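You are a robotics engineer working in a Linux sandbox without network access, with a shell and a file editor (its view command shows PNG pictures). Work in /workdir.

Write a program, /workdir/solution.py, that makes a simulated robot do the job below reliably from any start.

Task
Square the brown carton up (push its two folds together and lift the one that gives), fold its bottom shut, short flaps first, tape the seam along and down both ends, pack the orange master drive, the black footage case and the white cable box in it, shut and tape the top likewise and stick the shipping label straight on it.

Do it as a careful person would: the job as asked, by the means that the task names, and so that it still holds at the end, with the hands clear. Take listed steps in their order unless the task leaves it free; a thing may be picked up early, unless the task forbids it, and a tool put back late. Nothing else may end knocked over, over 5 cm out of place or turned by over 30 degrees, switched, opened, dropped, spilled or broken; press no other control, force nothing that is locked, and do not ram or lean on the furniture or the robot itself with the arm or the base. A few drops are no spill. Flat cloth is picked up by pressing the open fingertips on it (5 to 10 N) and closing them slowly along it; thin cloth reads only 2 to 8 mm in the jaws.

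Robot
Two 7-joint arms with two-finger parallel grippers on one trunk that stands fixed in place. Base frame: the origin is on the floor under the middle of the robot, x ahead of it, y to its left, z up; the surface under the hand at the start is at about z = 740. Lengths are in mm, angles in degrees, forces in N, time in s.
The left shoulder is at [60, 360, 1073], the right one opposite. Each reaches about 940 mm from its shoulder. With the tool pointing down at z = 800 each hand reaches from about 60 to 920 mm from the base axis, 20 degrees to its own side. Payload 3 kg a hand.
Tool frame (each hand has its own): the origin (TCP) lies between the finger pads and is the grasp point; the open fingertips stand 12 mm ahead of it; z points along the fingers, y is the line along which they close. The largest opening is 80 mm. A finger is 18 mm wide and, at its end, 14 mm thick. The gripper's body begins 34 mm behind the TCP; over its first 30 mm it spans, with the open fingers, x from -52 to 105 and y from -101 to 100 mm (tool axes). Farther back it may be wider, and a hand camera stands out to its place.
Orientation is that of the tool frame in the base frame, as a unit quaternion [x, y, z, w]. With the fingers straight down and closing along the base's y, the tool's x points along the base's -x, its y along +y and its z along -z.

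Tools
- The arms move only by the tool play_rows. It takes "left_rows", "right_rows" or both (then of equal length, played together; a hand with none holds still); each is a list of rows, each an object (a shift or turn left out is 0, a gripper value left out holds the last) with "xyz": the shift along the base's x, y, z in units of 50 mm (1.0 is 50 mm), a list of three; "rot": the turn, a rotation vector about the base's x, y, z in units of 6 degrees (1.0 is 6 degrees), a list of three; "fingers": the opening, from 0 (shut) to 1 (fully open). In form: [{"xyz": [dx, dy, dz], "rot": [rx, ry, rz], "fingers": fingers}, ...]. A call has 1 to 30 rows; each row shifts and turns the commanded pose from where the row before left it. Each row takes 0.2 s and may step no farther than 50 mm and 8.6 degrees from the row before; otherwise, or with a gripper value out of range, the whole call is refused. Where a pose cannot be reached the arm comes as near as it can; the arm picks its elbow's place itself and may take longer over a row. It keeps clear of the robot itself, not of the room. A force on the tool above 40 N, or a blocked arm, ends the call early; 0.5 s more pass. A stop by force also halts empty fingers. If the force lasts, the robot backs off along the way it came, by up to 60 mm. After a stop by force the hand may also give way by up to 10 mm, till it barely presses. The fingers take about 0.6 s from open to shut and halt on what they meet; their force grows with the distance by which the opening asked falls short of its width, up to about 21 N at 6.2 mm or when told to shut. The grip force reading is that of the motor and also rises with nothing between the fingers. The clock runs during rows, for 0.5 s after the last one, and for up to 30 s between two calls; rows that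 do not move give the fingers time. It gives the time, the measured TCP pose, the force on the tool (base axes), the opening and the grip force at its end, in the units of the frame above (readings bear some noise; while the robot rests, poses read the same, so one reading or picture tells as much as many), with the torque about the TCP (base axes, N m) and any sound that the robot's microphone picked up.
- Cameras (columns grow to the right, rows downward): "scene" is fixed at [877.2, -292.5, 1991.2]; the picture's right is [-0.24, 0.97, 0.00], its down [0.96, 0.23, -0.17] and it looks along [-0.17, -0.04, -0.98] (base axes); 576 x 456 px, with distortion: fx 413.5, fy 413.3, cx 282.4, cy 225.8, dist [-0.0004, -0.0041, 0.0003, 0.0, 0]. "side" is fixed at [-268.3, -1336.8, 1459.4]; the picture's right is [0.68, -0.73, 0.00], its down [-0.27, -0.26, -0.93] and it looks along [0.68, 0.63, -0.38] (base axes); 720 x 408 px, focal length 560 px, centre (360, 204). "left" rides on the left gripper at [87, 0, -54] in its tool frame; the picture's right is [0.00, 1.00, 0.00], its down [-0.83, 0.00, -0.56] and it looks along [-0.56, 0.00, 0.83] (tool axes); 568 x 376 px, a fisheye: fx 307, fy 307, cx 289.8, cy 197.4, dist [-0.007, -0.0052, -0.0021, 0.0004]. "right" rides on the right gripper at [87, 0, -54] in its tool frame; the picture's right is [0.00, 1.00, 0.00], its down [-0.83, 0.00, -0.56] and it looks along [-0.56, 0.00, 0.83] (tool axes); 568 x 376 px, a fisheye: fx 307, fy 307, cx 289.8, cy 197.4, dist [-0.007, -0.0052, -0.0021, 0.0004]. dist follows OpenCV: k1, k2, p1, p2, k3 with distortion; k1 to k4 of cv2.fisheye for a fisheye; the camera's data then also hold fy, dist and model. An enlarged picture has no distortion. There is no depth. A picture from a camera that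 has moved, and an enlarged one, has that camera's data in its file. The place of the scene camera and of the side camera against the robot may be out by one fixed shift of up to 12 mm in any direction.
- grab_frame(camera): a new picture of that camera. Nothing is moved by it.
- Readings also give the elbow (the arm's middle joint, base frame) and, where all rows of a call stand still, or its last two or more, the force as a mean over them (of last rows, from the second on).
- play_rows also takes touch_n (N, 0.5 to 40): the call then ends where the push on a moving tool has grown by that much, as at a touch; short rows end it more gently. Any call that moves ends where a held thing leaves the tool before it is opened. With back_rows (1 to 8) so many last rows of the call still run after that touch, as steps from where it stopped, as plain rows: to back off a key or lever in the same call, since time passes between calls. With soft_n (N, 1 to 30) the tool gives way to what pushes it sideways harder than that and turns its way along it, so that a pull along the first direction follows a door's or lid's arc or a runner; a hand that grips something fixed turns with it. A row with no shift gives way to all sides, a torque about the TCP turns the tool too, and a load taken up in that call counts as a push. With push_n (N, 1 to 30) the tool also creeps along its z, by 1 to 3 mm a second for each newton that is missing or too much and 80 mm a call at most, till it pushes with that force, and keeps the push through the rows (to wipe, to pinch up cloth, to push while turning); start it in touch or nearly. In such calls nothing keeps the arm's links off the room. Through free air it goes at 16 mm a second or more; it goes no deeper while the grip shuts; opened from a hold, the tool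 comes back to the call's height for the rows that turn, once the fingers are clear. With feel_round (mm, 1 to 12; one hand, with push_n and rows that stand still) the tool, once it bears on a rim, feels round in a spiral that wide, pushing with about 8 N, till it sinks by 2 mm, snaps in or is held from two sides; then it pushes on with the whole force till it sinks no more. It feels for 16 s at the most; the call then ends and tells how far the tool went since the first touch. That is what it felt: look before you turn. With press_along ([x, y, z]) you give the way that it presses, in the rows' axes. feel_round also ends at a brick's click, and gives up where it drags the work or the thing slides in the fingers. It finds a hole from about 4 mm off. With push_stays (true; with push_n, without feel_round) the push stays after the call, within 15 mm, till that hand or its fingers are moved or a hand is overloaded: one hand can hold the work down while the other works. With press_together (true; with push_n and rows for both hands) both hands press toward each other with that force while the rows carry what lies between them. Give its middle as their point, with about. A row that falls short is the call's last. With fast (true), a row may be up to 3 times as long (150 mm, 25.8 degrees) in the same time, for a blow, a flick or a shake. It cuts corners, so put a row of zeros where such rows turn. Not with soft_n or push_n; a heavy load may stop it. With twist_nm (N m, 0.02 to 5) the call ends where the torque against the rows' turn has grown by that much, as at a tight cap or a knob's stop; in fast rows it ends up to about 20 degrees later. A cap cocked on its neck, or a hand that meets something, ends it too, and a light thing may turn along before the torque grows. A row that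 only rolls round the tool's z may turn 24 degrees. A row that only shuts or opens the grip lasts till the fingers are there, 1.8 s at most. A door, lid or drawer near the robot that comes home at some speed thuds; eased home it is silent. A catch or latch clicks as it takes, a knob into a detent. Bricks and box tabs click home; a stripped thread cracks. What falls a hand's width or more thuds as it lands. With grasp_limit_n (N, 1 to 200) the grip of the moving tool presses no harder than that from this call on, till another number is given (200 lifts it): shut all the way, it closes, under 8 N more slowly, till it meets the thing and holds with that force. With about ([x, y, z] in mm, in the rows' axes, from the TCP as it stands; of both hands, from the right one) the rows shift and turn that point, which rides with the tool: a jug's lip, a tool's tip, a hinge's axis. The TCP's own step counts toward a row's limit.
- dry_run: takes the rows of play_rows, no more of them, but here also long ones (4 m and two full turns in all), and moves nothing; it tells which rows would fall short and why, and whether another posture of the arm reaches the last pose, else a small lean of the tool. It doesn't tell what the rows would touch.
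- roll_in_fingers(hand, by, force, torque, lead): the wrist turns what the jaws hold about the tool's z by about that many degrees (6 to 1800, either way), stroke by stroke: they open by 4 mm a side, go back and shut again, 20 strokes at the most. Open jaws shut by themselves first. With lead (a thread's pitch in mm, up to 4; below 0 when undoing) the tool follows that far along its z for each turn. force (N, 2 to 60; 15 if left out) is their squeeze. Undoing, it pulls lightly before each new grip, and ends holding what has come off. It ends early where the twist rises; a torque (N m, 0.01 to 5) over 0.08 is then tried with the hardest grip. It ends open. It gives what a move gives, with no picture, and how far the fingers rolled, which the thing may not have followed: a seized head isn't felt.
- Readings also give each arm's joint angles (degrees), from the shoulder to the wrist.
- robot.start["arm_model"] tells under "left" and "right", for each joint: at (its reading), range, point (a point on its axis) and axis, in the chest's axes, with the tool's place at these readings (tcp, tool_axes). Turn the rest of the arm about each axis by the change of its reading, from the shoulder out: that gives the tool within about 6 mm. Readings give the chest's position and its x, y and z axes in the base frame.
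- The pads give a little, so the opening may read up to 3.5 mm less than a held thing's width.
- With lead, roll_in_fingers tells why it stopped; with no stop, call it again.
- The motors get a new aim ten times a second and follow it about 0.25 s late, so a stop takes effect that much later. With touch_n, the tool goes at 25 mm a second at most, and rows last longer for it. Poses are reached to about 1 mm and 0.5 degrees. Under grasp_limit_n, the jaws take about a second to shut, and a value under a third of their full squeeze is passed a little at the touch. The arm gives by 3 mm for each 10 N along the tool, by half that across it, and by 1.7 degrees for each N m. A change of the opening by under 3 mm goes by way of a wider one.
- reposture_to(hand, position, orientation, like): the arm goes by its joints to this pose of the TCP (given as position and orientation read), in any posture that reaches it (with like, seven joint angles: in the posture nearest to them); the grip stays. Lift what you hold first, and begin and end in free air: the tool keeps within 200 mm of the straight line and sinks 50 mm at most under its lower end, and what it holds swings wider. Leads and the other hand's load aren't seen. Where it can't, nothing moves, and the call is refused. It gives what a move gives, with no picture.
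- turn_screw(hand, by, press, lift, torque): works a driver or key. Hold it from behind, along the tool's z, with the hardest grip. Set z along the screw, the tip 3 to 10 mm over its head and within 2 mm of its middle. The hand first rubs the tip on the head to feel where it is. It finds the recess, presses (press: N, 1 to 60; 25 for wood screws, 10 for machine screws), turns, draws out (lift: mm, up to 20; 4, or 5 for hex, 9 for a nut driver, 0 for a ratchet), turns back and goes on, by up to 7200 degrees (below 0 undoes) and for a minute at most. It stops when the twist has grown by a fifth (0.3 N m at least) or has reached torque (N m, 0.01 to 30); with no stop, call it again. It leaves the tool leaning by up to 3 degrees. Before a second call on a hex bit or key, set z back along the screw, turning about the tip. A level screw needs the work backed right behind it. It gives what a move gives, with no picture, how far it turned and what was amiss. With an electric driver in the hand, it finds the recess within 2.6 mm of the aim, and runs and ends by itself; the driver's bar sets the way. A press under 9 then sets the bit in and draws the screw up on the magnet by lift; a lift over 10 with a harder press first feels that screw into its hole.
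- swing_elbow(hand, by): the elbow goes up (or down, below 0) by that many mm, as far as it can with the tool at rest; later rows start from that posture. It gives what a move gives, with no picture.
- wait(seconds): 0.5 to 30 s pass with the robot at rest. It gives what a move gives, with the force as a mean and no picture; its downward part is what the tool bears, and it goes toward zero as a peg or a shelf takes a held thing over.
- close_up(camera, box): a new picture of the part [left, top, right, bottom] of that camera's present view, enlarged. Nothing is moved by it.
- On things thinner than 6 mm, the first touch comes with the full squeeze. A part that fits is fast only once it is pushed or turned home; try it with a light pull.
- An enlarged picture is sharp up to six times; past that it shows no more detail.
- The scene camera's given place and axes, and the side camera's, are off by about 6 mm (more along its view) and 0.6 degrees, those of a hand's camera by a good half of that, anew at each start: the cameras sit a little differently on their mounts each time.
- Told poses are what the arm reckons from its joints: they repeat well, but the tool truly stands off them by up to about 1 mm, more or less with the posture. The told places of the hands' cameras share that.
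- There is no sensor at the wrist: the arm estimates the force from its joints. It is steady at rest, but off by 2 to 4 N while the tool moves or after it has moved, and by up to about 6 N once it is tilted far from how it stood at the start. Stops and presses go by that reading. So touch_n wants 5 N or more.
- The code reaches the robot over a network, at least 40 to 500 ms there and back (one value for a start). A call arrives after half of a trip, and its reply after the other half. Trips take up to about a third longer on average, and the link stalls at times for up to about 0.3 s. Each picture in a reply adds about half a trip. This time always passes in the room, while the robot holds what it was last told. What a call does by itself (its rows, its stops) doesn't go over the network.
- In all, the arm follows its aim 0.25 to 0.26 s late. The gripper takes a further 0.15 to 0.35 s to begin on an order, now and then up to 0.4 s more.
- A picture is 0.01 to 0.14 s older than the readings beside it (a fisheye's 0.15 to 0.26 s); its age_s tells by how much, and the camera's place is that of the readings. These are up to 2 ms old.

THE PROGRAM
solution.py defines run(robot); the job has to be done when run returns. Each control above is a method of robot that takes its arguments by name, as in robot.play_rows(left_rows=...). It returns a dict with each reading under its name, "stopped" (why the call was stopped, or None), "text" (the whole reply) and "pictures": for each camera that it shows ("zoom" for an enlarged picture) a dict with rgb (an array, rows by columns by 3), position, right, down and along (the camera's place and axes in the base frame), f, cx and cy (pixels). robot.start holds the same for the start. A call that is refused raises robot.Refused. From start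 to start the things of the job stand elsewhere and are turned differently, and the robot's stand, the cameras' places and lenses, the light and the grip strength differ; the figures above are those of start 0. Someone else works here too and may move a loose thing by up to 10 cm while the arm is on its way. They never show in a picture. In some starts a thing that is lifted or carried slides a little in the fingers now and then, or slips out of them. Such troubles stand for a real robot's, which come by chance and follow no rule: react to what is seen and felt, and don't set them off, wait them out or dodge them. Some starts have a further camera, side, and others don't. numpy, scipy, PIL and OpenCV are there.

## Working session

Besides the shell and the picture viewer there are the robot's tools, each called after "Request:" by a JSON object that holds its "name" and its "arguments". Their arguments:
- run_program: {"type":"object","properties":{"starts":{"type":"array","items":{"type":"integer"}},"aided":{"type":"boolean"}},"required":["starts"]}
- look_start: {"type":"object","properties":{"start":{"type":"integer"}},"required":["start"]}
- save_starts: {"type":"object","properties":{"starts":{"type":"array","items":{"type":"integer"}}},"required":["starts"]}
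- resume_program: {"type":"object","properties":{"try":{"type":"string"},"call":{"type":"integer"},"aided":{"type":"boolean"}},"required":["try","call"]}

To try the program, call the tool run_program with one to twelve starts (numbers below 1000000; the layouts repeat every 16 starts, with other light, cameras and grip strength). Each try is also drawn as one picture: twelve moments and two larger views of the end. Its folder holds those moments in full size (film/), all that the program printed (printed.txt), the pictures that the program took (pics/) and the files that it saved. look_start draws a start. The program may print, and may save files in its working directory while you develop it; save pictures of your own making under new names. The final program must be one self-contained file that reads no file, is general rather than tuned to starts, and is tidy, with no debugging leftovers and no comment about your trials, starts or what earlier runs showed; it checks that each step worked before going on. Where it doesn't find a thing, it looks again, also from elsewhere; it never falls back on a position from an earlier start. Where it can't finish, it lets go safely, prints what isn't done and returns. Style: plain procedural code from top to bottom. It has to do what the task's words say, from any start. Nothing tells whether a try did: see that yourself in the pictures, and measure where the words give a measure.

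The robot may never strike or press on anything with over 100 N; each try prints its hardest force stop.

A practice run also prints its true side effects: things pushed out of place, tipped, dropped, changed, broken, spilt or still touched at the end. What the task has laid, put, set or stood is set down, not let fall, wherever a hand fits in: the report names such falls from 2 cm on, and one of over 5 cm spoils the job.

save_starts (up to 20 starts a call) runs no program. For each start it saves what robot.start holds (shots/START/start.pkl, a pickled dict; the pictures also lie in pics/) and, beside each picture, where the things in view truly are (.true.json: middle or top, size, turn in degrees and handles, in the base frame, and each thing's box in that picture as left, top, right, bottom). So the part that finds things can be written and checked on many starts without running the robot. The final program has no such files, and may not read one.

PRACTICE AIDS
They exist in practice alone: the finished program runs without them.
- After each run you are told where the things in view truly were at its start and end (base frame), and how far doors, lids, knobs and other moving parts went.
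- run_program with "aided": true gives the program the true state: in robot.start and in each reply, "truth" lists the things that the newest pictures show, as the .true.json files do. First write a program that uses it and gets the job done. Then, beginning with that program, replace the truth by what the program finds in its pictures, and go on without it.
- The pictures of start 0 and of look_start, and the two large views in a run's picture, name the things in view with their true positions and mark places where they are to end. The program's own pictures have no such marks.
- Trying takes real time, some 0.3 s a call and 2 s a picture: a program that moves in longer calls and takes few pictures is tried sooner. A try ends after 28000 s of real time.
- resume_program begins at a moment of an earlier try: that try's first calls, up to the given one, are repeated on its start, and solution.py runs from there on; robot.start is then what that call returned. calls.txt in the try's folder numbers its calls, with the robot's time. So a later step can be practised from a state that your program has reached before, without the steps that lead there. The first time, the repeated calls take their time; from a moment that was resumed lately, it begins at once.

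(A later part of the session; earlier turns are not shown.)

```bash
cd /workdir && cat src/e_carton.py src/f_tape.py
```

```text
# ---------------------------------------------------------------- squaring the carton up

def work_spot():
    """Where on the mat both arms reach the carton well, its seam pointing at the right shoulder."""
    x, y = state['mat'][:2]
    x, y = np.clip(595, x - 85, x + 70), np.clip(-270, y - 20, y + 25)
    return vec(x, y, np.degrees(np.arctan2(y - SHOULDER['right'][1], x - SHOULDER['right'][0])))


def taping_spot(middle):
    """Where the level tape gun passes the right shoulder, and the hand that holds it is above the table or off its edge."""
    x = np.clip(590, state['mat'][0] - 85, state['mat'][0] + (95 if middle == ON_FLAPS else -35))
    return vec(x, np.interp(x, (460, 610), (-335, -260)), np.interp(x, (560, 610), (22, 10)))


def lengthwise():
    """The carton's spot with x along its long walls, away from the robot."""
    return vec(*state['carton'][:2], wrap(state['carton'][2], 180))


def crosswise():
    """The carton's spot with x along its short walls, away from the robot."""
    return vec(*state['carton'][:2], wrap(state['carton'][2] + 90, 180))


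def flat_route():
    """Spots on the flat carton's way to where both hands have room at its folds: first off its neighbours, then round."""
    def room(spot):
        hands = fold_hands(spot + (0, 0, 90), 1.6, -7)
        points = np.vstack([hand_points(hands['left'], 0), hand_points(hands['right'], 20), rim_points(spot, *FLAT_SIZE)])
        return min(clearance(points, fixtures()), 5), min(clearance(points, item_blocks()), 6)

    start, mat = state['carton'], state['mat']
    offset = np.r_[within(mat, (*start[:2], 0))[:2] + 20, start[2] + 90 - mat[2]]
    if np.all(np.abs(offset) < (40, 35, 6)) and min(room(start)) > 2:
        return [start]
    end = max((vec(*at(mat, (x, y, 0))[:2], mat[2] - 90) for x in (-25, -40, -10) for y in (-15, -25, -5, -35)), key=room)
    if np.all(np.abs(end - start) < 4):
        return [start]
    middle = vec((start[0] + end[0]) / 2, mat[1] - 14 if abs(end[2] - start[2]) > 10 else end[1], start[2])
    return [start, *np.linspace(middle, end, 9)]


def drag_flat_carton(route):
    """Presses the flat carton with both hands and slides it along the route."""
    line = rot(Z, -(route[0][2] + route[-1][2]) / 2) @ Y

    def hands(spot, heights):
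        yaw = (spot[2] - (route[0][2] + route[-1][2]) / 2) / 2
        return {hand: by_tips(at(spot, 105 * s * line + heights[hand] * Z), rot(Z, yaw) @ rot(X, -12 * s) @ rot(Z, -90 * s) @ DOWN)
                for hand, s in SIDE.items()}

    heights = dict.fromkeys(SIDE, MAT + 22)
    move(gate(*SIDE), raised(hands(route[0], heights), 200), raised(hands(route[0], heights), 30), grip=20)
    check_unmoved('carton')
    move(hands(route[0], heights), step=10)
    for hand in SIDE:
        require(touch(hand, -22 * Z), 'the flat carton was not felt')
        heights[hand] = measured(hand)[0][2] - 14
    move(*(hands(spot, heights) for spot in route), step=12)
    note('dragged')  #D
    move(raised(hands(route[-1], heights), 200))


def fold_hands(spot, angle, squeeze, slide=0, tip=1.6, lean=8, press=0):
    """The hands on the two folds, with the lower short wall raised to the angle and the lower long wall to tip."""
    hinge = vec(-25, HALF_SHORT - HALF_LONG + slide, MAT)
    left = hinge + 2 * HALF_LONG * vec(0, cos(tip), sin(tip)) + (0, -squeeze, -2.6)
    right = hinge + (2 * HALF_SHORT - press) * vec(0, -cos(angle), sin(angle)) + (0, squeeze, 4.2)
    stop, hook = rot(X, -lean) @ rot(Z, -90) @ DOWN, rot(X, 10.4 + tip) @ DOWN
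    return {'left': pose_at(spot, left - stop @ (-9, 0, 11), stop),
            'right': pose_at(spot, right - hook @ (0, -10, 8), hook)}


def open_carton():
    """Pushes the two folds together, lifts the one that gives, and bends the corners past square so that they stay."""
    spot, lifts = crosswise(), dict.fromkeys(SIDE, 0.0)
    slide = state['mat'][1] - 110 - spot[1]

    def hands(*arguments, **named):
        return {hand: moved(pose, lifts[hand] * Z) for hand, pose in fold_hands(spot, *arguments, **named).items()}

    beside = hands(1.6, -7)
    move(gate(*SIDE), raised(beside, 200), raised(beside, 40), grip={'left': 0, 'right': 20})
    check_unmoved('carton')
    move(raised(beside, 5), step=10)
    for hand, gap in (('left', 1.3), ('right', 0.6)):
        touch(hand, -9 * Z, step=0.6, push=5)
        lifts[hand] = np.clip(measured(hand)[0][2] - beside[hand][0][2], -2.5, 1) + gap
    note(f'touched {fm(list(lifts.values()), 1)}')  #D
    move(hands(1.6, -7), hands(1.6, 0), hands(2, 8), step=1.5)
    note('pushed')  #D
    move(*(hands(*stage) for stage in ((4, 8), (6, 7), (10, 5), (16, 3), (25, 1.5), (40, 0.5, 0, 2), (55, 0.5, 0, 2.6))), step=5)
    note('55')  #D
    free = force('right')[2]
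    stages = ((56, 4, 12), (62, 8, 25), (72, 13, 36), (82, 17, 44), (88, 17, 45))
    move(*(hands(angle, 0.5, slide, tip, lean) for angle, tip, lean in stages), step=7, turn=3)
    move(hands(88, 0.5, slide, 16, 43, 1), step=1.5)
    note('88')  #D
    upright = force('right')[2] - free > 3
    shift('left', 15 * Y, step=2, may_stop=True)
    shift('left', vec(-40, 60, 200))
    require(upright, 'the carton did not open')
    bends = ((95, 1), (108, 0.5), (120, 0), (130, 0), (115, 0), (100, 0), (85, 0), (100, 0), (115, 0), (130, 0))
    returns = [(angle, -1) for angle in range(118, 60, -12)]
    go('right', *(hands(angle, 0, slide, 0, press=press)['right'] for angle, press in bends), step=7)
    note('130')  #D
    go('right', *(hands(angle, 0, slide, 0, press=press)['right'] for angle, press in returns), step=8)
    shift('right', vec(0, -30, 10), step=5)
    shift('right', 120 * Z)
    state['carton'] = vec(*at(spot, (0, HALF_SHORT + slide, 0))[:2], state['carton'][2])


def square_up():
    for _ in range(6):
        find_label()
        find_gun()
        find_items()
        find_flat_carton()
        route = flat_route()
        fold = (*at(route[-1], (-FLAT_SIZE[0] / 2 - 14, -25, 0))[:2], route[-1][2])
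        needed = [(spot, *FLAT_SIZE, MAT + 13) for spot in route[1:]] + [(fold, 26, 30, MAT + 13)]
        if items_on(needed):
            move_item_aside(items_on(needed)[0], needed, [(route[0], *FLAT_SIZE, MAT + 13)])
        elif len(route) > 1:
            drag_flat_carton(route)
        else:
            open_carton()
            find_carton(lying_shape)
            return require(state['skew'] > -20, 'the carton fell flat again')
    raise Unfinished('the flat carton could not be laid ready')


# ---------------------------------------------------------------- turning the carton

def roll(start, end, half_gap, heights, pitch, hold, angle=90):
    """Squeezes the carton between both hands and turns it forward by the angle while it goes from spot to spot.

    heights are those of the walls' middle before, during and after; hold is where the hands bear on the walls.
    """
    def hands(part, height, gap):
        turn = rot(Y, angle * part)
        return {hand: pose_at(start + (end - start) * part, height * Z + turn @ (hold + s * (half_gap + CARD + 14.7 + gap) * Y),
                              turn @ rot(Y, pitch) @ rot(X, -65 * s) @ rot(Z, 90 * s) @ DOWN) for hand, s in SIDE.items()}

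    before, during, after = heights
    if measured('left')[0][1] > 600:
        outside = hands(0, 1060, 120)
        move(gate(*SIDE), step=49, grip=80)
        reposture('left', outside['left'], (25, 35, 10, 100, 90, 45, 5))
        reposture('right', outside['right'], (-12, 30, -17, 110, 60, 92, -10))
        check_unmoved('carton')
    move(hands(0, before + 60, 45), hands(0, before, 35), hands(0, before, 10), step=25)
    free = force('left') - force('right')
    note('beside', q=True)  #D
    move(hands(0, before, -3.5), step=3)
    note('squeezed')  #D
    move(hands(0, before + 25, -3.5), hands(0.25, during, -3.5), hands(0.5, during, -3.5), hands(0.75, during, -3.5),
         hands(1, after + 25, -3.5), hands(1, after + 6, -3.5), step=12, turn=4)
    note('rolled', q=True)  #D
    held = (force('left') - force('right') - free)[1] > 4
    move(hands(1, after, -3.5), hands(1, after, 8), step=3)
    move(hands(1, after + 5, 35), hands(0.5, after + 60, 50), step=20)
    state['carton'] = vec(*end[:2], state['carton'][2] + end[2] - start[2])
    require(held, 'the carton slipped from between the hands')


def leave_sideways():
    """Takes both hands from the carton's sides up past its flaps."""
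    move({hand: (vec(*state['aim'][hand][0][:2], 1050) + (-90, 50 * s, 0), state['aim'][hand][1]) for hand, s in SIDE.items()},
         may_stop=True)


def stand_bottom_up():
    find_carton(lying_shape)
    start = vec(*at(state['carton'], HALF_SHORT * cos(LYING_ANGLE + state['skew']) * X)[:2], crosswise()[2])
    roll(start, work_spot(), HALF_LONG, (ON_LONG_WALL - 2, 930, ON_FLAPS), -45, 30 * Z)
    leave_sideways()
    find_carton(standing_shape(ON_FLAPS))


def turn_over():
    bottom_up, top_up = standing_shape(ON_FLAPS, 90, 90), standing_shape(ON_BOTTOM)
    find_carton(bottom_up)
    if upper_face_is_shut(ON_FLAPS + LONG_CREASE):
        roll(lengthwise(), work_spot() * (1, 1, 0) + (25, 0, 0), HALF_SHORT, (ON_FLAPS, 945, ON_SHORT_WALL), -45, 0 * Z)
        roll(lengthwise(), work_spot(), HALF_SHORT, (ON_SHORT_WALL, 895, ON_BOTTOM), -62, -30 * X)
        leave_sideways()
    find_carton(top_up)
    require(not upper_face_is_shut(ON_FLAPS + LONG_CREASE), 'the carton is not open at the top')


def slide_carton(middle, target):
    """Pinches an upright long flap and leads the carton to the target spot."""
    start = vec(*state['carton'][:2], wrap(state['carton'][2] + 35, 180) - 35)
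    edge = middle + LONG_CREASE + FLAP

    def pinch(spot, height):
        return pose_at(spot, (0, -HALF_SHORT - CARD / 2, edge + height), DOWN)

    move(gate('right'), {'right': pinch(start, 60)}, step=49, grip=50)
    check_unmoved('carton')
    go('right', pinch(start, -20), step=15)
    fingers(0, 'right')
    note('pinched', 'r')  #D
    require(1 < opening('right') < 8, 'the flap is not between the fingers')
    go('right', *(pinch(spot, -19) for spot in np.linspace(start, target, 9)), step=12, turn=5)
    note('slid', 'r')  #D
    fingers(50, 'right')
    go('right', pinch(target, 60))
    state['carton'] = np.array(target)


# ---------------------------------------------------------------- folding

def fold_short_flaps(middle):
    """Folds both short flaps in at once, and on past level by closing the fingers, so that they stay down."""
    spot = crosswise()

    def hands(angle, radius, gap=-2):
        poses = {}
        for hand, s in SIDE.items():
            rotation = rot(X, -15 * s) @ DOWN
            point, normal = flap_point(s, HALF_LONG, middle + SHORT_CREASE, angle, radius, gap)
            corner = min((rotation @ (0, -s * y, 12) for y in (40, 54)), key=normal.dot)
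            poses[hand] = pose_at(spot, point + 29 * X - corner, rotation)
        return poses

    move(gate(*SIDE), raised(hands(0, 62, 20), 90), step=49, grip=80)
    check_unmoved('carton')
    move(hands(0, 62, 15), step=20)
    move(*(hands(angle, 62) for angle in (0, 20, 40, 60, 74)), step=8)
    for _ in range(2):
        move(*(hands(angle, 50) for angle in (90, 110, 125)), step=8)
        fingers(15, *SIDE, may_stop=True)
        note('bent')  #D
        fingers(80, *SIDE, may_stop=True)
        move(*(hands(angle, 50, 0) for angle in (110, 90, 72)), step=8, grip=80)
    move(raised(hands(72, 50, 0), 110), step=20)


def fold_long_flaps(middle):
    """Folds both long flaps shut at once, a few times over to weaken their creases."""
    spot = lengthwise()

    def hands(angle, radius=62, gap=-3):
        poses = {}
        for hand, s in SIDE.items():
            rotation = rot(X, -30 * s) @ rot(Z, -90 * s) @ DOWN
            point, normal = flap_point(s, HALF_SHORT, middle + LONG_CREASE, angle, radius, gap)
            poses[hand] = pose_at(spot, *by_tips(point + normal * 9 * abs(normal @ rotation[:, 0]), rotation))
        return poses

    move(gate(*SIDE), raised(hands(0, gap=30), 90), step=49, grip=80)
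    check_unmoved('carton')
    move(hands(0, gap=20), step=20)
    move(hands(0, 65), hands(20, 65), step=5)
    note('20')  #D
    for _ in range(3):
        move(*(hands(angle) for angle in (40, 60, 75, 90)), step=7)
        if _ == 2: note('90')  #D
        move(*(hands(angle, gap=0) for angle in (75, 60, 40)), step=10)
    move(raised(hands(20, gap=30), 60))


def fold_shut(middle):
    all_up, short_in, all_in = standing_shape(middle), standing_shape(middle, 90), standing_shape(middle, 90, SPRUNG_ANGLE)
    across = work_spot() - (0, 0, 90)
    find_carton(all_up, short_in)
    if not near(state['carton'], across, 50, 15):
        slide_carton(middle, across)
        find_carton(all_up, short_in)
    fold_short_flaps(middle)
    require(find_carton(short_in, all_up), 'the short flaps did not stay down')
    slide_carton(middle, taping_spot(middle))
    find_carton(short_in)
    fold_long_flaps(middle)
    require(find_carton(all_in, short_in), 'the long flaps did not stay folded')


# ---------------------------------------------------------------- taping

def take_gun():
    """Grasps the handle with one finger up against the roll, which keeps the gun from turning in the jaws."""
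    def on_handle(x, height=0):
        return pose_at(state['gun'], (x, 0, GUN_Z + height), DOWN)

    move(gate('right'), {'right': on_handle(-3, 200)}, {'right': on_handle(-3, 50)}, grip=46)
    check_unmoved('tape gun')
    go('right', on_handle(-3), step=12)
    fingers(28, 'right')
    go('right', on_handle(GUN_GRIP + 3), step=2)
    grasp('right', 'tape gun', 23, 46)
    dbg_gun()  #D
    position, rotation = on_handle(GUN_GRIP, 120)
    go('right', (position, rotation), (vec(540, position[1], GUN_Z + 330), rotation), step=30)


def run_tape(spot, top):
    """Holds the long flaps shut with the left hand, and rolls tape up the far end, along the seam and down the near end."""
    end, along, reach = HALF_LONG + CARD, rot(Z, spot[2]) @ X, ROLLER - GUN_GRIP * X
    on_both = pose_at(spot, *by_tips(vec(-68, 0, top + 4.5), rot(Z, -35) @ rot(Y, -30) @ DOWN))
    on_one = pose_at(spot, *by_tips(vec(0, 70, top + 4), rot(X, -26) @ rot(Z, -90) @ DOWN))

    def gun_pose(x, z, lean, y=-5):
        """The pose that has the roller's axle at x along the seam and z above the top, the handle leaning toward the robot."""
        axes = rot(Y, -lean) @ np.column_stack([-Z, X, -Y])
        return pose_at(spot, vec(x, y, top + z) - axes @ reach, axes @ DOWN)

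    def roller(*stages, **options):
        if DETAIL: return dbg_roller(stages, options, gun_pose, spot, top, reach)  #D
        go('right', *(gun_pose(*stage) for stage in stages), **options)

    move(gate('left'), step=49, grip=76)
    reposture('left', moved(on_both, 150 * Z), (45, 30, 10, 85, -35, 45, 55))
    go('left', moved(on_both, 70 * Z))
    check_unmoved('carton')
    go('left', moved(on_both, -8.5 * Z), step=6)
    note('held', 'l', q=True)  #D
    take_gun()

    roller((-20, 70, 0, -180), (60, 50, 0), (end + 10, 35, 0), (end + 32, 10, -4), (end + 24, -46, -4), step=25, turn=6)
    state['heard'] = ''
    for depth in (7, 14, 22, 32):
        roller((end - depth, -47, -4), (end - depth, -38, -4), step=3)
        if 'rip' in state['heard']:
            break
    note(f'pressed {depth}', q=True)  #D
    require('rip' in state['heard'], 'the tape did not take on the far end')
    roller((end - depth, -14, -4), (end + 8, -6, -2), step=4)
    roller((end + 13, 6, 12), (end + 12, 9, 30), (end, 16, 35), (end - 14, 7, 35), step=4, turn=4)
    roller((70, 7, 30), (15, 10, 12), step=6)
    note('mid')  #D
    reach[0] += measured('right')[0][2] - gun_pose(15, ROLLER_RADIUS, 12)[0][2]

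    go('left', moved(on_both, 40 * Z), moved(on_both, rot(Z, spot[2]) @ (-20, 90, 50)), moved(on_one, 25 * Z), step=25)
    go('left', moved(on_one, -8 * Z), step=3)
    note(f'side reach {reach[0]:.1f}', q=True)  #D
    roller((-40, 8, 30), (10 - end, 7, 45), step=6, turn=3)
    roller((-end - 6, 13, 55), (-end - 16, 5, 66), (-end - 20, -5, 88), (-end - 22, -10, 100), step=10, turn=4)
    note('near', q=True)  #D
    inward = dict(push_n=float(np.clip(7 - force('right') @ along, 3, 14)), press_along=along.tolist())
    for stroke, step in ((2, 0.25), (36, 4)):
        n = len(state['heard'])  #D
        shift('right', -stroke * Z, step=step, **inward)
        note(f"down {inward['push_n']:.0f} " + state['heard'][n:], 'r'); dbg_gun()  #D
    state['aim']['right'] = measured('right')
    wall = (measured('right')[0] - gun_pose(0, -48, 100)[0]) @ along

    dbg('heard', state['heard'].replace('rip', 'r').replace(', ', ''))  #D
    state['heard'] = ''
    roller((wall - 1, -48, 87), (wall - 1, -48, 73), (wall, -48, 60), step=10, turn=4)
    for depth, lean in ((2, 45), (4, 38), (6, 30)):
        if 'snap' not in state['heard']:
            roller((wall + depth, -48, lean), step=10, turn=4)
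            note(f'cut {lean} wall {wall + end:.1f}', 'r')  #D
    roller((wall - 35, -46, 40), step=6)
    roller((wall - 40, 40, 28), (-100, 30, 0, -220), step=30, turn=6)
    dbg('rips', state['heard'].count('rip'), 'snaps', state['heard'].count('snap'))  #D
    shift('left', vec(0, 40, 100))
    put_back('right')


def end_is_taped(spot, top, end):
    """Looks with the right hand's camera whether a strip runs down the middle of the near (-1) or the far (1) end."""
    beside = pose_at(spot, (150 * end, 0, top + 30), rot(Z, -75 * (end + 1)) @ DOWN)
    go('right', moved(beside, 60 * Z), beside, step=49, grip=80, may_stop=True)
    middle = vec(end * (HALF_LONG + CARD), 0, top - 28)
    view = look_closer(look('right'), at(spot, middle), 70)
    shift('right', 60 * Z, may_stop=True)
    patches = at(spot, [[middle + (0, centre + y, z) for y in range(-12, 13, 2) for z in range(-10, 11, 2)] for centre in (-48, 0, 48)])
    steps = [np.diff(np.median(sample(view, kind, patches), axis=1)) for kind in ('warm', 'bright')]
    dbg_tape(view, end, patches, steps)  #D
    return max(abs(first - second) / 2 for first, second in steps) > 0.08


def tape_seam(middle):
    top = middle + LONG_CREASE + CARD / 2

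    def flaps_are_shut():
        find_carton(standing_shape(middle, 90, 90))
        shut = upper_face_is_shut(top)
        if not shut:
            find_carton(standing_shape(middle, 90, SPRUNG_ANGLE))
        return shut

    flaps_are_shut()
    if not near(state['carton'], taping_spot(middle), 15, 6):
        roll(lengthwise(), taping_spot(middle), HALF_SHORT, (middle, middle + 25, middle), 0, 30 * Z, angle=0)
        leave_sideways()
        flaps_are_shut()
    find_gun()
    run_tape(lengthwise(), top)
    require(flaps_are_shut(), 'the tape does not hold the flaps')
    move(gate('right'), step=49)
    require(all([end_is_taped(lengthwise(), top, end) for end in (-1, 1)]), 'the tape is not down both ends')
```

```bash
cd /workdir && cat src/g_pack.py src/h_label.py src/z_run.py src/dbg.py
```

```text
# ---------------------------------------------------------------- packing

def holding(spot, top):
    """The left hand's pose on an item whose top is at that height. Its lean keeps the wrist above the carton's flaps."""
    return pose_at(spot, (10, 0, top - 1), rot(Y, 6) @ DOWN)


def item_grasp(name, spot, blocks):
    """The room that the better of the two grasps across an item's width leaves the hand, and that grasp."""
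    _, width, height = ITEMS[name]['size']
    poses = [holding((*spot[:2], yaw), ground(spot) + height)
             for yaw in wrap(spot[2] + 60, 180) - 60 + np.array([0, 180, -180]) if -165 < yaw < 65]
    return max(((min(clearance(hand_points(pose, width + 18), blocks), 15), pose) for pose in poses), key=lambda way: way[0])


def check_item(name):
    """Raises unless the left hand's camera shows the item at its spot, or a second search has borne that spot out."""
    spot = state['items'][name]
    match = likeness(name, look('left'), spot, item_top(name, spot), 10)
    dbg(f'   hand sees {match:.2f}')  #D
    if match < 0.56 and not near(spot, state['doubted'], 4, 4):
        state['doubted'] = spot
        raise Unfinished(f'the {name} is not where it was found')


def overhead(pose):
    """The upright hand above the pose, high enough to carry an item over the flaps."""
    return vec(*pose[0][:2], CARRY_Z), pose[1] @ rot(Y, -4)


def carry_item(name, start, *way):
    """Picks an item up, takes it along the way and sets it down by feel at the way's end."""
    width = ITEMS[name]['size'][1]
    move(gate('left'), *({'left': pose} for pose in (overhead(start), moved(start, 65 * Z), moved(start, 60 * Z))), grip=width + 18)
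    check_item(name)
    go('left', start, step=10)
    grasp('left', name, width, width + 12)
    state['lifted'] = name
    go('left', overhead(start), way[0], step=30, turn=6)
    note('over', 'l', q=True)  #D
    check_unmoved('carton')
    go('left', *way[1:-1], moved(way[-1], 14 * Z), step=9)
    note('low', 'l', q=True)  #D
    touch('left', -16 * Z, step=1)
    note('down', 'l')  #D
    fingers(width + 12, 'left')
    del state['held']['left']
    shift('left', 30 * Z, step=8)
    go('left', *way[-2::-1], step=15)


def drag_item(name, end, blocks):
    """Presses on an item with the shut fingers and slides it to the end spot."""
    start, height = state['items'][name], ITEMS[name]['size'][2]

    def press(spot, yaw, lean):
        return by_tips(at(spot, (ground(spot) + height + 9 * abs(sin(lean))) * Z), rot(Z, yaw) @ rot(Y, lean) @ DOWN)

    yaw, lean = max(((yaw, lean) for lean in (0, -12, 20, 35) for yaw in (0, -30, 30, -60, -90, 60, -120, -150)),
                    key=lambda how: min(15, *(clearance(hand_points(press(spot, *how), 0), blocks) for spot in np.linspace(start, end, 3))))
    dbg('drag', name, start, end, yaw, lean)  #D
    first = press(start, yaw, lean)
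    move(gate('left'), *({'left': moved(first, height * Z)} for height in (200, 75, 70)), grip=0)
    check_item(name)
    go('left', moved(first, 7 * Z), step=12)
    require(touch('left', -14 * Z, step=0.8, push=5), f'the {name} was not felt')
    level = (measured('left')[0][2] - first[0][2] - 1.5) * Z
    go('left', *(moved(press(spot, yaw, lean), level) for spot in np.linspace(start, end, 5)), step=8)
    note('dragged', 'l')  #D
    shift('left', 200 * Z)


def move_item_aside(name, keep_off, standing=()):
    """Takes an item to the nearest place that is off the blocks and leaves room to grasp it; drags it if it is hemmed in."""
    start, (length, width, _) = state['items'][name], ITEMS[name]['size']
    blocks = obstacles(name) + list(standing)
    free, pose = item_grasp(name, start, blocks)

    def release(end):
        return moved(pose, vec(*(end - start)[:2], ground(end) - ground(start)))

    def room(end):
        rim = rim_points(end, length, width)
        if not on_table(rim - 15 * X).all() or np.linalg.norm(end[:2] - SHOULDER['left']) > 720:
            return -999
        at_end = min(item_grasp(name, end, blocks + keep_off)[0], clearance(rim, blocks + keep_off) - 5, 18)
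        if free > 4:
            return min(at_end, clearance(hand_points(release(end), width + 18), blocks))
        on_the_way = min(clearance(rim_points(spot, length, width), blocks) for spot in np.linspace(start, end, 5)[1:])
        return at_end + 3 * min(item_grasp(name, end, blocks)[0] - 10, on_the_way, 5) - 20 * max(ground(end) - ground(start), 0)

    end = max((start + (distance * cos(angle), distance * sin(angle), 0)
               for distance in range(25, 400 if free > 4 else 180, 20) for angle in range(0, 360, 20)), key=room)
    dbg('spot', name, start, end, round(free), round(room(end)))  #D
    if free > 4:
        carry_item(name, pose, overhead(release(end)), release(end))
    else:
        drag_item(name, end, blocks)
    state['items'][name] = end


def items_on(blocks):
    return [name for name, spot in state['items'].items() if clearance(rim_points(spot, *ITEMS[name]['size'][:2]), blocks) < 3]


def carton_block(spot):
    return spot, 2 * (HALF_LONG + CARD), 2 * (HALF_SHORT + CARD), ON_BOTTOM + LONG_CREASE + FLAP


def packing_spot():
    """The spot on the mat, nearest to the work spot, where the left hand reaches the carton's floor."""
    def merit(spot):
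        room = clearance(rim_points(*carton_block(spot)[:3]), fixtures())
        return min(room, 40) - 3 * max(np.linalg.norm(spot[:2] - SHOULDER['left']) - 735, 0) - np.linalg.norm(spot - work_spot()) / 20

    return max((vec(*at(state['mat'], (x, y, 0))[:2], 32) for x in range(-75, 70, 5) for y in range(-30, 120, 5)), key=merit)


def stack_base():
    return MAT + CARD + sum(item['size'][2] for name, item in ITEMS.items() if name not in state['items'])


def way_in(name):
    """The left hand's poses from above the carton down to the item's place on the stack."""
    spot = lengthwise()
    release = holding((*at(spot, -12 * Y)[:2], spot[2] - 90), stack_base() + ITEMS[name]['size'][2])
    entry = overhead(moved(release, rot(Z, spot[2]) @ (0, -5, 0)))
    return entry, moved(entry, -130 * Z), release


def is_packed(name):
    """Looks into the carton with the left hand's camera."""
    go('left', way_in(name)[0], step=49)
    contrast = search_item(name, look('left'), at(state['carton'], stack_base() * Z), 80)[1]
    dbg(f'   inside {contrast:.2f}', [round(search_item(n, look('left'), at(state['carton'], stack_base() * Z), 80)[1], 2) for n in state['items'] if n != name])  #D
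    return contrast > 0.22


def pack_item(name):
    """Stacks an item in the middle of the carton, where the short flaps swing clear of it."""
    target = packing_spot()
    if state['lifted'] == name:
        find_carton(standing_shape(ON_BOTTOM))
        move(gate('left'), {'left': moved(way_in(name)[0], 60 * Z)}, step=49)
        if is_packed(name):
            del state['items'][name]
            return
    for _ in range(7):
        find_carton(standing_shape(ON_BOTTOM))
        find_label()
        find_items()
        spot = lengthwise()
        arrived = near(spot, target, 10, 8)
        route = [carton_block(step) for step in np.linspace(spot, target, 1 if arrived else 4)]
        free, pose = item_grasp(name, state['items'][name], obstacles(name) + route[-1:])
        in_the_way = ([] if arrived else items_on(route)) + ([] if free > 4 else [name])
        if in_the_way:
            move_item_aside(in_the_way[0], route, route[:1])
        elif not arrived:
            slide_carton(ON_BOTTOM, target)
        else:
            carry_item(name, pose, *way_in(name))
            require(is_packed(name), f'the {name} does not show in the carton')
            del state['items'][name]
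            return
    raise Unfinished(f'there is no room to grasp the {name}')

# ---------------------------------------------------------------- labelling

LABEL_GRIP = rot(Y, -90) @ rot(Z, -90) @ DOWN


def label_pose(spot, x, y, z, pitch, in_hand=(-4, 0, 0)):
    """The left hand's pose that has the label's near edge at (x, y, z) of the spot and the label pitched down ahead."""
    axes = rot(Y, pitch) @ rot(Z, -in_hand[2])
    return pose_at(spot, vec(x, y, z) - axes @ (*in_hand[:2], 0), axes @ LABEL_GRIP)


def carry_label(*poses, **options):
    """Paper is too thin for the hand to feel surely, so a stop for its loss is passed over, and a look decides."""
    for pose in poses:
        require(any(go('left', pose, may_stop=True, **options) for _ in range(4)), 'the left hand was stopped')


def held_label_shape(droop):
    """The label in the fingers: its tab is held flat, and the rest hangs from it by the angle."""
    length, width = LABEL_SIZE
    crease, rest = (LABEL_TAB - length / 2) * X, length - LABEL_TAB
    return [crease + (block(rest, width, 0) + rest / 2 * X) @ rot(Y, droop).T, crease + block(LABEL_TAB, width, 0) - LABEL_TAB / 2 * X]


def take_label():
    """Pinches the label's free end and peels it off the feeder. Gives the spot of its near edge in the fingers."""
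    find_label()
    spot, edge = state['label'], -LABEL_SIZE[0] / 2
    move(gate('left'), step=49, grip=24)
    reposture('left', label_pose(spot, edge - 40, 0, LABEL_Z + 170, 45), (29, 35, -1, 111, -109, 21, 41))
    go('left', label_pose(spot, edge - 35, 0, LABEL_Z + 14, 45), step=25)
    go('left', label_pose(spot, edge - 10, 0, LABEL_Z + 9, 45), label_pose(spot, edge + 8, 0, LABEL_Z + 9, 45), step=5)
    note('under', 'l', q=True)  #D
    go('left', label_pose(spot, edge + LABEL_TAB * (1 - cos(45)), 0, LABEL_Z + LABEL_TAB * sin(45), 45), step=3, grip=14)
    grasp('left', 'label', 1, 24)
    dbg_label()  #D
    carry_label(label_pose(spot, edge - 40, 0, LABEL_Z + 75, 45), label_pose(spot, edge - 105, 0, LABEL_Z + 115, 30), step=8)
    note('peeled', 'l', q=True)  #D
    position, rotation = measured('left')
    axes = rotation @ LABEL_GRIP.T
    view = look_closer(look(), position + 53 * axes[:, 0], 110)
    view = dict(view, position=(view['position'] - position) @ axes, axes=axes.T @ view['axes'])
    guesses = [(53 * cos(yaw), 53 * sin(yaw), yaw, droop) for yaw in range(-20, 21, 4) for droop in (10, 20, 30)]
    seen, contrast = fit_outline(view, 'bright', held_label_shape, guesses, (4, 1.5))
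    dbg('in hand', seen, contrast); dbg_label()  #D
    require(contrast > 0.15, 'the label is not in the hand')
    return (*at(seen, edge * X)[:2], seen[2])


def lay_label(spot, top):
    """Lays the label on the spot, far end first, and pins that end with the right hand while the left one lets go."""
    in_hand, far, rest = take_label(), LABEL_SIZE[0] / 2, LABEL_SIZE[0] - LABEL_TAB

    def held(slope, pitch, back=0, up=0):
        """The label's far end on the carton, its tab pitched and the rest sloping by these angles."""
        return label_pose(spot, far - rest * cos(slope) - LABEL_TAB * cos(pitch) - back, 0,
                          top + rest * sin(slope) + LABEL_TAB * sin(pitch) + up, pitch, in_hand)

    carry_label(held(45, 30, up=50), step=20)
    check_unmoved('carton')
    carry_label(held(45, 30, up=8), step=20)
    carry_label(held(45, 30), held(30, 37), held(15, 44), held(0, 50), step=3, turn=2)
    note('laid', 'l', q=True); dbg_label()  #D
    pin = pose_at(spot, *by_tips(vec(far - 14, -15, top + 7), rot(Y, 10) @ rot(X, 45) @ rot(Z, -90) @ DOWN))
    move(gate('right'), {'right': moved(pin, vec(0, -80, 80))}, {'right': moved(pin, 15 * Z)}, grip=0)
    go('right', moved(pin, -3 * Z), step=3)
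    note('tacked'); dbg_label()  #D
    carry_label(held(0, 50), grip=9)
    del state['held']['left']
    carry_label(held(0, 50, 20, 20), step=2)
    note('released'); dbg_label()  #D
    shift('left', vec(-20, 70, 100), may_stop=True)
    shift('right', 70 * Z)
    move(gate('left'), step=49, may_stop=True)


def press_label(spot, top):
    """Presses the label down with the right hand's fingertips, from end to end."""
    def dab(x, height):
        return pose_at(spot, *by_tips(vec(x, 0, top + height), DOWN))

    places = np.linspace(1, -1, 7) * (LABEL_SIZE[0] / 2 - 12)
    go('right', dab(places[0], 50), dab(places[0], 12), grip=30)
    go('right', *(dab(x, height) for x in places for height in (8, -3.5, -3.5, -3.5, 8)), step=4)
    shift('right', 150 * Z)


def stick_label():
    """Sticks the label lengthwise on one top flap, beside the seam."""
    def place():
        spot = lengthwise()
        return vec(*at(spot, 43 * Y)[:2], spot[2])

    shut, top = standing_shape(ON_BOTTOM, 90, 90), ON_BOTTOM + LONG_CREASE + CARD / 2
    find_carton(shut)
    lay_label(place(), top)
    press_label(place(), top)
    find_carton(shut)
    view = look_closer(look(), at(place(), top * Z), 100)
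    match, turn = max((likeness('label', view, place() + (0, 0, turn), top, 30), turn) for turn in range(-20, 21))
    dbg('label match', round(match, 2), turn); dbg_label()  #D
    require(match > 0.5 and abs(turn) < 6, 'the label is not straight on the carton')

# ---------------------------------------------------------------- the job

def look_round():
    park()
    find_mat()
    calibrate()
    park()
    find_mat()


STEPS = [
    ('look round', look_round),
    ('square the carton up', square_up),
    ('stand the carton bottom up', stand_bottom_up),
    ('fold the bottom shut', fold_shut, ON_FLAPS),
    ('tape the bottom', tape_seam, ON_FLAPS),
    ('turn the carton over', turn_over),
    *((f'pack the {name}', pack_item, name) for name in ITEMS),
    ('fold the top shut', fold_shut, ON_BOTTOM),
    ('tape the top', tape_seam, ON_BOTTOM),
    ('stick the label on', stick_label),
]


def succeeds(name, step, *arguments):
    try:
        step(*arguments)
    except (Unfinished, state['robot'].Refused) as trouble:
        print(f'Could not {name}: {trouble}')
        dbg_crash('RETRY')  #D
        return False
    except Exception:  #D
        dbg_crash('CRASH')  #D
        raise  #D
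    return True


def run(robot):
    state.update(robot=robot, reply=robot.start, heard='', correction=np.zeros(6), items=dict.fromkeys(ITEMS),
                 views={}, seen={}, prints={}, held={}, lifted=None, doubted=np.zeros(3))
    state['aim'] = {hand: measured(hand) for hand in SIDE}
    for number, step in enumerate(STEPS):
        if not dbg_step(number, step[0]): continue  #D
        failures = 0
        while not succeeds(*step):
            failures += 1
            if not succeeds('let go', let_go) or failures == 4:
                print('Not done: ' + '; '.join(name for name, *_ in STEPS[number:]))
                return


# ================= development aids
import pickle, os, time
np.set_printoptions(precision=1, suppress=True, linewidth=220)
D = {'truth': {}, 'fresh': set(), 'base': 0, 'n': 0, 'fits': 0, 't0': time.time()}
def fm(v, n=0): return ','.join(f'{x:.{n}f}' for x in v)
def dbg(*a):
    with open('log.txt', 'a') as f: print(*a, file=f)
def dbg_reply(control, r):
    D['n'] += 1
    if r.get('truth'):
        D['fresh'] = {t['name'] for t in r['truth']}
        for t in r['truth']:
            D['truth'][t['name']] = t
            if 'carton' not in t['name'] and 'centre' in t:
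                was = D.setdefault('was', {}).setdefault(t['name'], (t['centre'], D['n'])); d = np.subtract(t['centre'], was[0])
                inhand = any(np.linalg.norm(np.subtract(r.get(h + '_position', state['reply'][h + '_position']), t['centre'])) < 70 for h in state['held'])
                if np.linalg.norm(d) > 3.5 and not inhand: dbg(f"   [{was[1]}-{D['n']}] SHIFTED {t['name']} by {fm(d)} to {fm(t['centre'])} yaw {t.get('yaw')} tilt {t.get('tilt')}")
                D['was'][t['name']] = (t['centre'] if np.linalg.norm(d) > 3.5 else was[0], D['n'])
    extra = {k: v for k, v in r.items() if not k.startswith(('left_', 'right_', 'chest', 'left joints', 'right joints', 'stop')) and k not in ('text', 'time', 'truth', 'pictures') and not (k == 'heard' and not v.replace('rip', '').strip(', '))}
    if extra and control not in ('grab_frame', 'close_up'): dbg(f"   [{D['n']}] extra", str(extra)[:230])
    if r.get('stopped') and 'changed by as much' not in r['stopped']: dbg(f"   [{D['n']}] STOP", r['stopped'][:120])
def tstr():
    T = D['truth']
    s = ' '.join(''.join(w[0] for w in n.split()[2:4]) + f"{T[n]['now']:.0f}" for n in sorted(D['fresh']) if 'now' in T[n] and 'carton' in n and abs(T[n]['now']) > 2.5 and n.split()[2:] not in (['back', 'wall'], ['left', 'wall']))
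    return s
def note(tag, hands='lr', q=False):
    r = state['reply']; out = f"[{D['n']}] {tag}"
    for h in hands:
        h = {'l': 'left', 'r': 'right'}[h]
        p, R = measured(h); e = Rotation.from_matrix(R @ state['aim'][h][1].T).magnitude() * 57.3; d = p - state['aim'][h][0]
        out += f" |{h[0]} {fm(p)}" + (f" d{fm(d)}" if np.abs(d).max() > 1.5 else '') + (f" e{e:.1f}" if e > .8 else '') + f" F{fm(force(h))}" + (f" o{opening(h):.0f}" if 0.5 < opening(h) < 79 else '')
        if q: out += ' q' + fm(r[h + '_joint angles'])
    n = state['heard'].count('rip')
    dbg(out, tstr(), f'rip{n}' if n and 'right' in state['held'] else '')
def dbg_fit(view, shape, v, c):
    im = np.ascontiguousarray(view['rgb'][..., ::-1])
    for p in shape(*v[3:]): cv2.polylines(im, [(cv2.convexHull(project(view, at(v, p)).astype(np.float32)) * 16).astype(np.int32)], True, (255, 255, 0), 1, cv2.LINE_AA, 4)
    cv2.putText(im, f"{D['n']} {c:.2f}", (5, 25), 0, .8, (255, 0, 255), 2)
    cv2.imwrite(f"fit{D['n']:03d}.jpg", im); D['view'] = view
def true_carton():
    T = D['truth']; F = D['fresh']
    for a, b in (('brown carton', 'brown carton back wall'), ('brown carton left wall', 'brown carton right wall')):
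        if a in F and b in F: return (np.array(T[a]['centre']) + T[b]['centre']) / 2
def dbg_carton(view, shape, fit, cs):
    t = true_carton(); T = D['truth']; dbg_fit(view, shape, fit, max(cs))
    s = f" err {fm(fit[:2] - t[:2], 1)} z{t[2]:.0f}" if t is not None else ''
    if 'brown carton' in D['fresh']: s += f" yaw {T['brown carton']['yaw']}"
    for n in ITEMS:
        if n in D['fresh'] and n not in state['items']: s += f" {n[:2]}:{fm(within(fit, T[n]['centre']))}/{wrap(T[n]['yaw'] - fit[2], 180):.0f}"
    dbg(f"[{D['n']}] carton {fm(fit, 1)} c{fm(cs, 2)}" + s, tstr())
def dbg_bared(n):
    if n > 3: dbg(f"   [{D['n']}] bared", n)
def dbg_item(name, spot, c):
    t = D['truth'].get(name) if name in D['fresh'] else None
    dbg(f"   {name[:5]} {fm(spot)} c{c:.2f}" + (f" err {fm(spot[:2] - t['centre'][:2], 1)},{wrap(spot[2] - t['yaw'] - 90, 180):.0f}" if t else ''))
def dbg_step(number, name):
    if RESUME and not D.get('resumed'):
        if number < RESUME[1]: return False
        saved, n = pickle.load(open(f'/workdir/runs/{RESUME[0]}/state{number}.pkl', 'rb'))
        state.update(saved); D['n'] = n; D['resumed'] = True
    if number > LAST + 1: return False
    pickle.dump(({k: v for k, v in state.items() if k != 'robot'}, D['n']), open(f'state{number}.pkl', 'wb'))
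    dbg(f"== {number} {name} [call {D['n']}] t={state['reply'].get('time')} real={time.time() - D['t0']:.0f}")
    return number <= LAST
def dbg_crash(tag):
    import traceback, sys
    dbg(f"{tag} [{D['n']}]", repr(sys.exc_info()[1])[:200], ' < '.join(f'{f.name}:{f.lineno}' for f in traceback.extract_tb(sys.exc_info()[2])[::-1]))
    note('then', q=True); call('grab_frame', camera='side' if 'side' in state['robot'].start.get('pictures', {'side': 0}) else 'scene')
def dbg_label():
    call('close_up', camera='side', box=[200, 60, 520, 300]) if 'side' in D.setdefault('cams', state['robot'].start.get('pictures', {})) else call('grab_frame', camera='scene')
    t = D['truth'].get('shipping label')
    if t and 'shipping label' in D['fresh']: dbg('   label', {k: v for k, v in t.items() if k not in ('name', 'box', 'size', 'boxes')}, 'in carton', within(lengthwise(), t['centre']), round(wrap(t['yaw'] + 90 - lengthwise()[2], 180), 1))
def dbg_tape(view, end, patches, steps):
    im = np.ascontiguousarray(view['rgb'][..., ::-1])
    for p in patches: cv2.polylines(im, [cv2.convexHull(project(view, p).astype(np.int32))], True, (255, 255, 0), 1)
    cv2.imwrite(f"tape{D['n']:03d}{'near' if end < 0 else 'far'}.jpg", im)
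    dbg(f"   tape end {end} warm {fm(steps[0], 2)} bright {fm(steps[1], 2)}")
DETAIL = False
def dbg_gun(say=True):
    if not DETAIL: return ''
    if say: hand_view('right')
    t = D['truth'].get('red tape gun')
    if 'red tape gun' not in D['fresh']: return ''
    p, R = measured('right'); c, h = ((np.array(v) - p) @ R @ DOWN for v in (t['centre'], t['handles'][0]))
    s = f"g{fm(c)} a{np.degrees(np.arctan2(*(c - h)[1::-1])) - 10.3:.0f},{np.degrees(np.arctan2(*(c - h)[2::-2])):.0f}"
    if say: dbg('  ', s)
    return s
def dbg_roller(stages, options, gun_pose, spot, top, reach):
    for st in stages:
        n = len(state['heard']); x, z, lean = st[:3]
        go('right', gun_pose(*st), **options); r = state['reply']
        p, R = measured('right'); g = within(spot, p + R @ DOWN.T @ reach) - top * Z
        if options['step'] < 20 or st is stages[-1]:
            dbg(f"[{D['n']}] {x - np.sign(x) * 123.6 * (abs(x) > 90):.0f},{z},{lean} d{g[0] - x:.1f},{g[2] - z:.1f} F{fm((force('right') @ rot(Z, spot[2]))[::2])} T{(vec(*r['right_wrist_torque']) @ rot(Z, spot[2]))[1]:.2f} o{opening('right'):.1f}", dbg_gun(False), 'b' + fm(within(spot, D['truth']['brown carton']['centre'])[:1]) if 'brown carton' in D['fresh'] else '', state['heard'][n:])
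```

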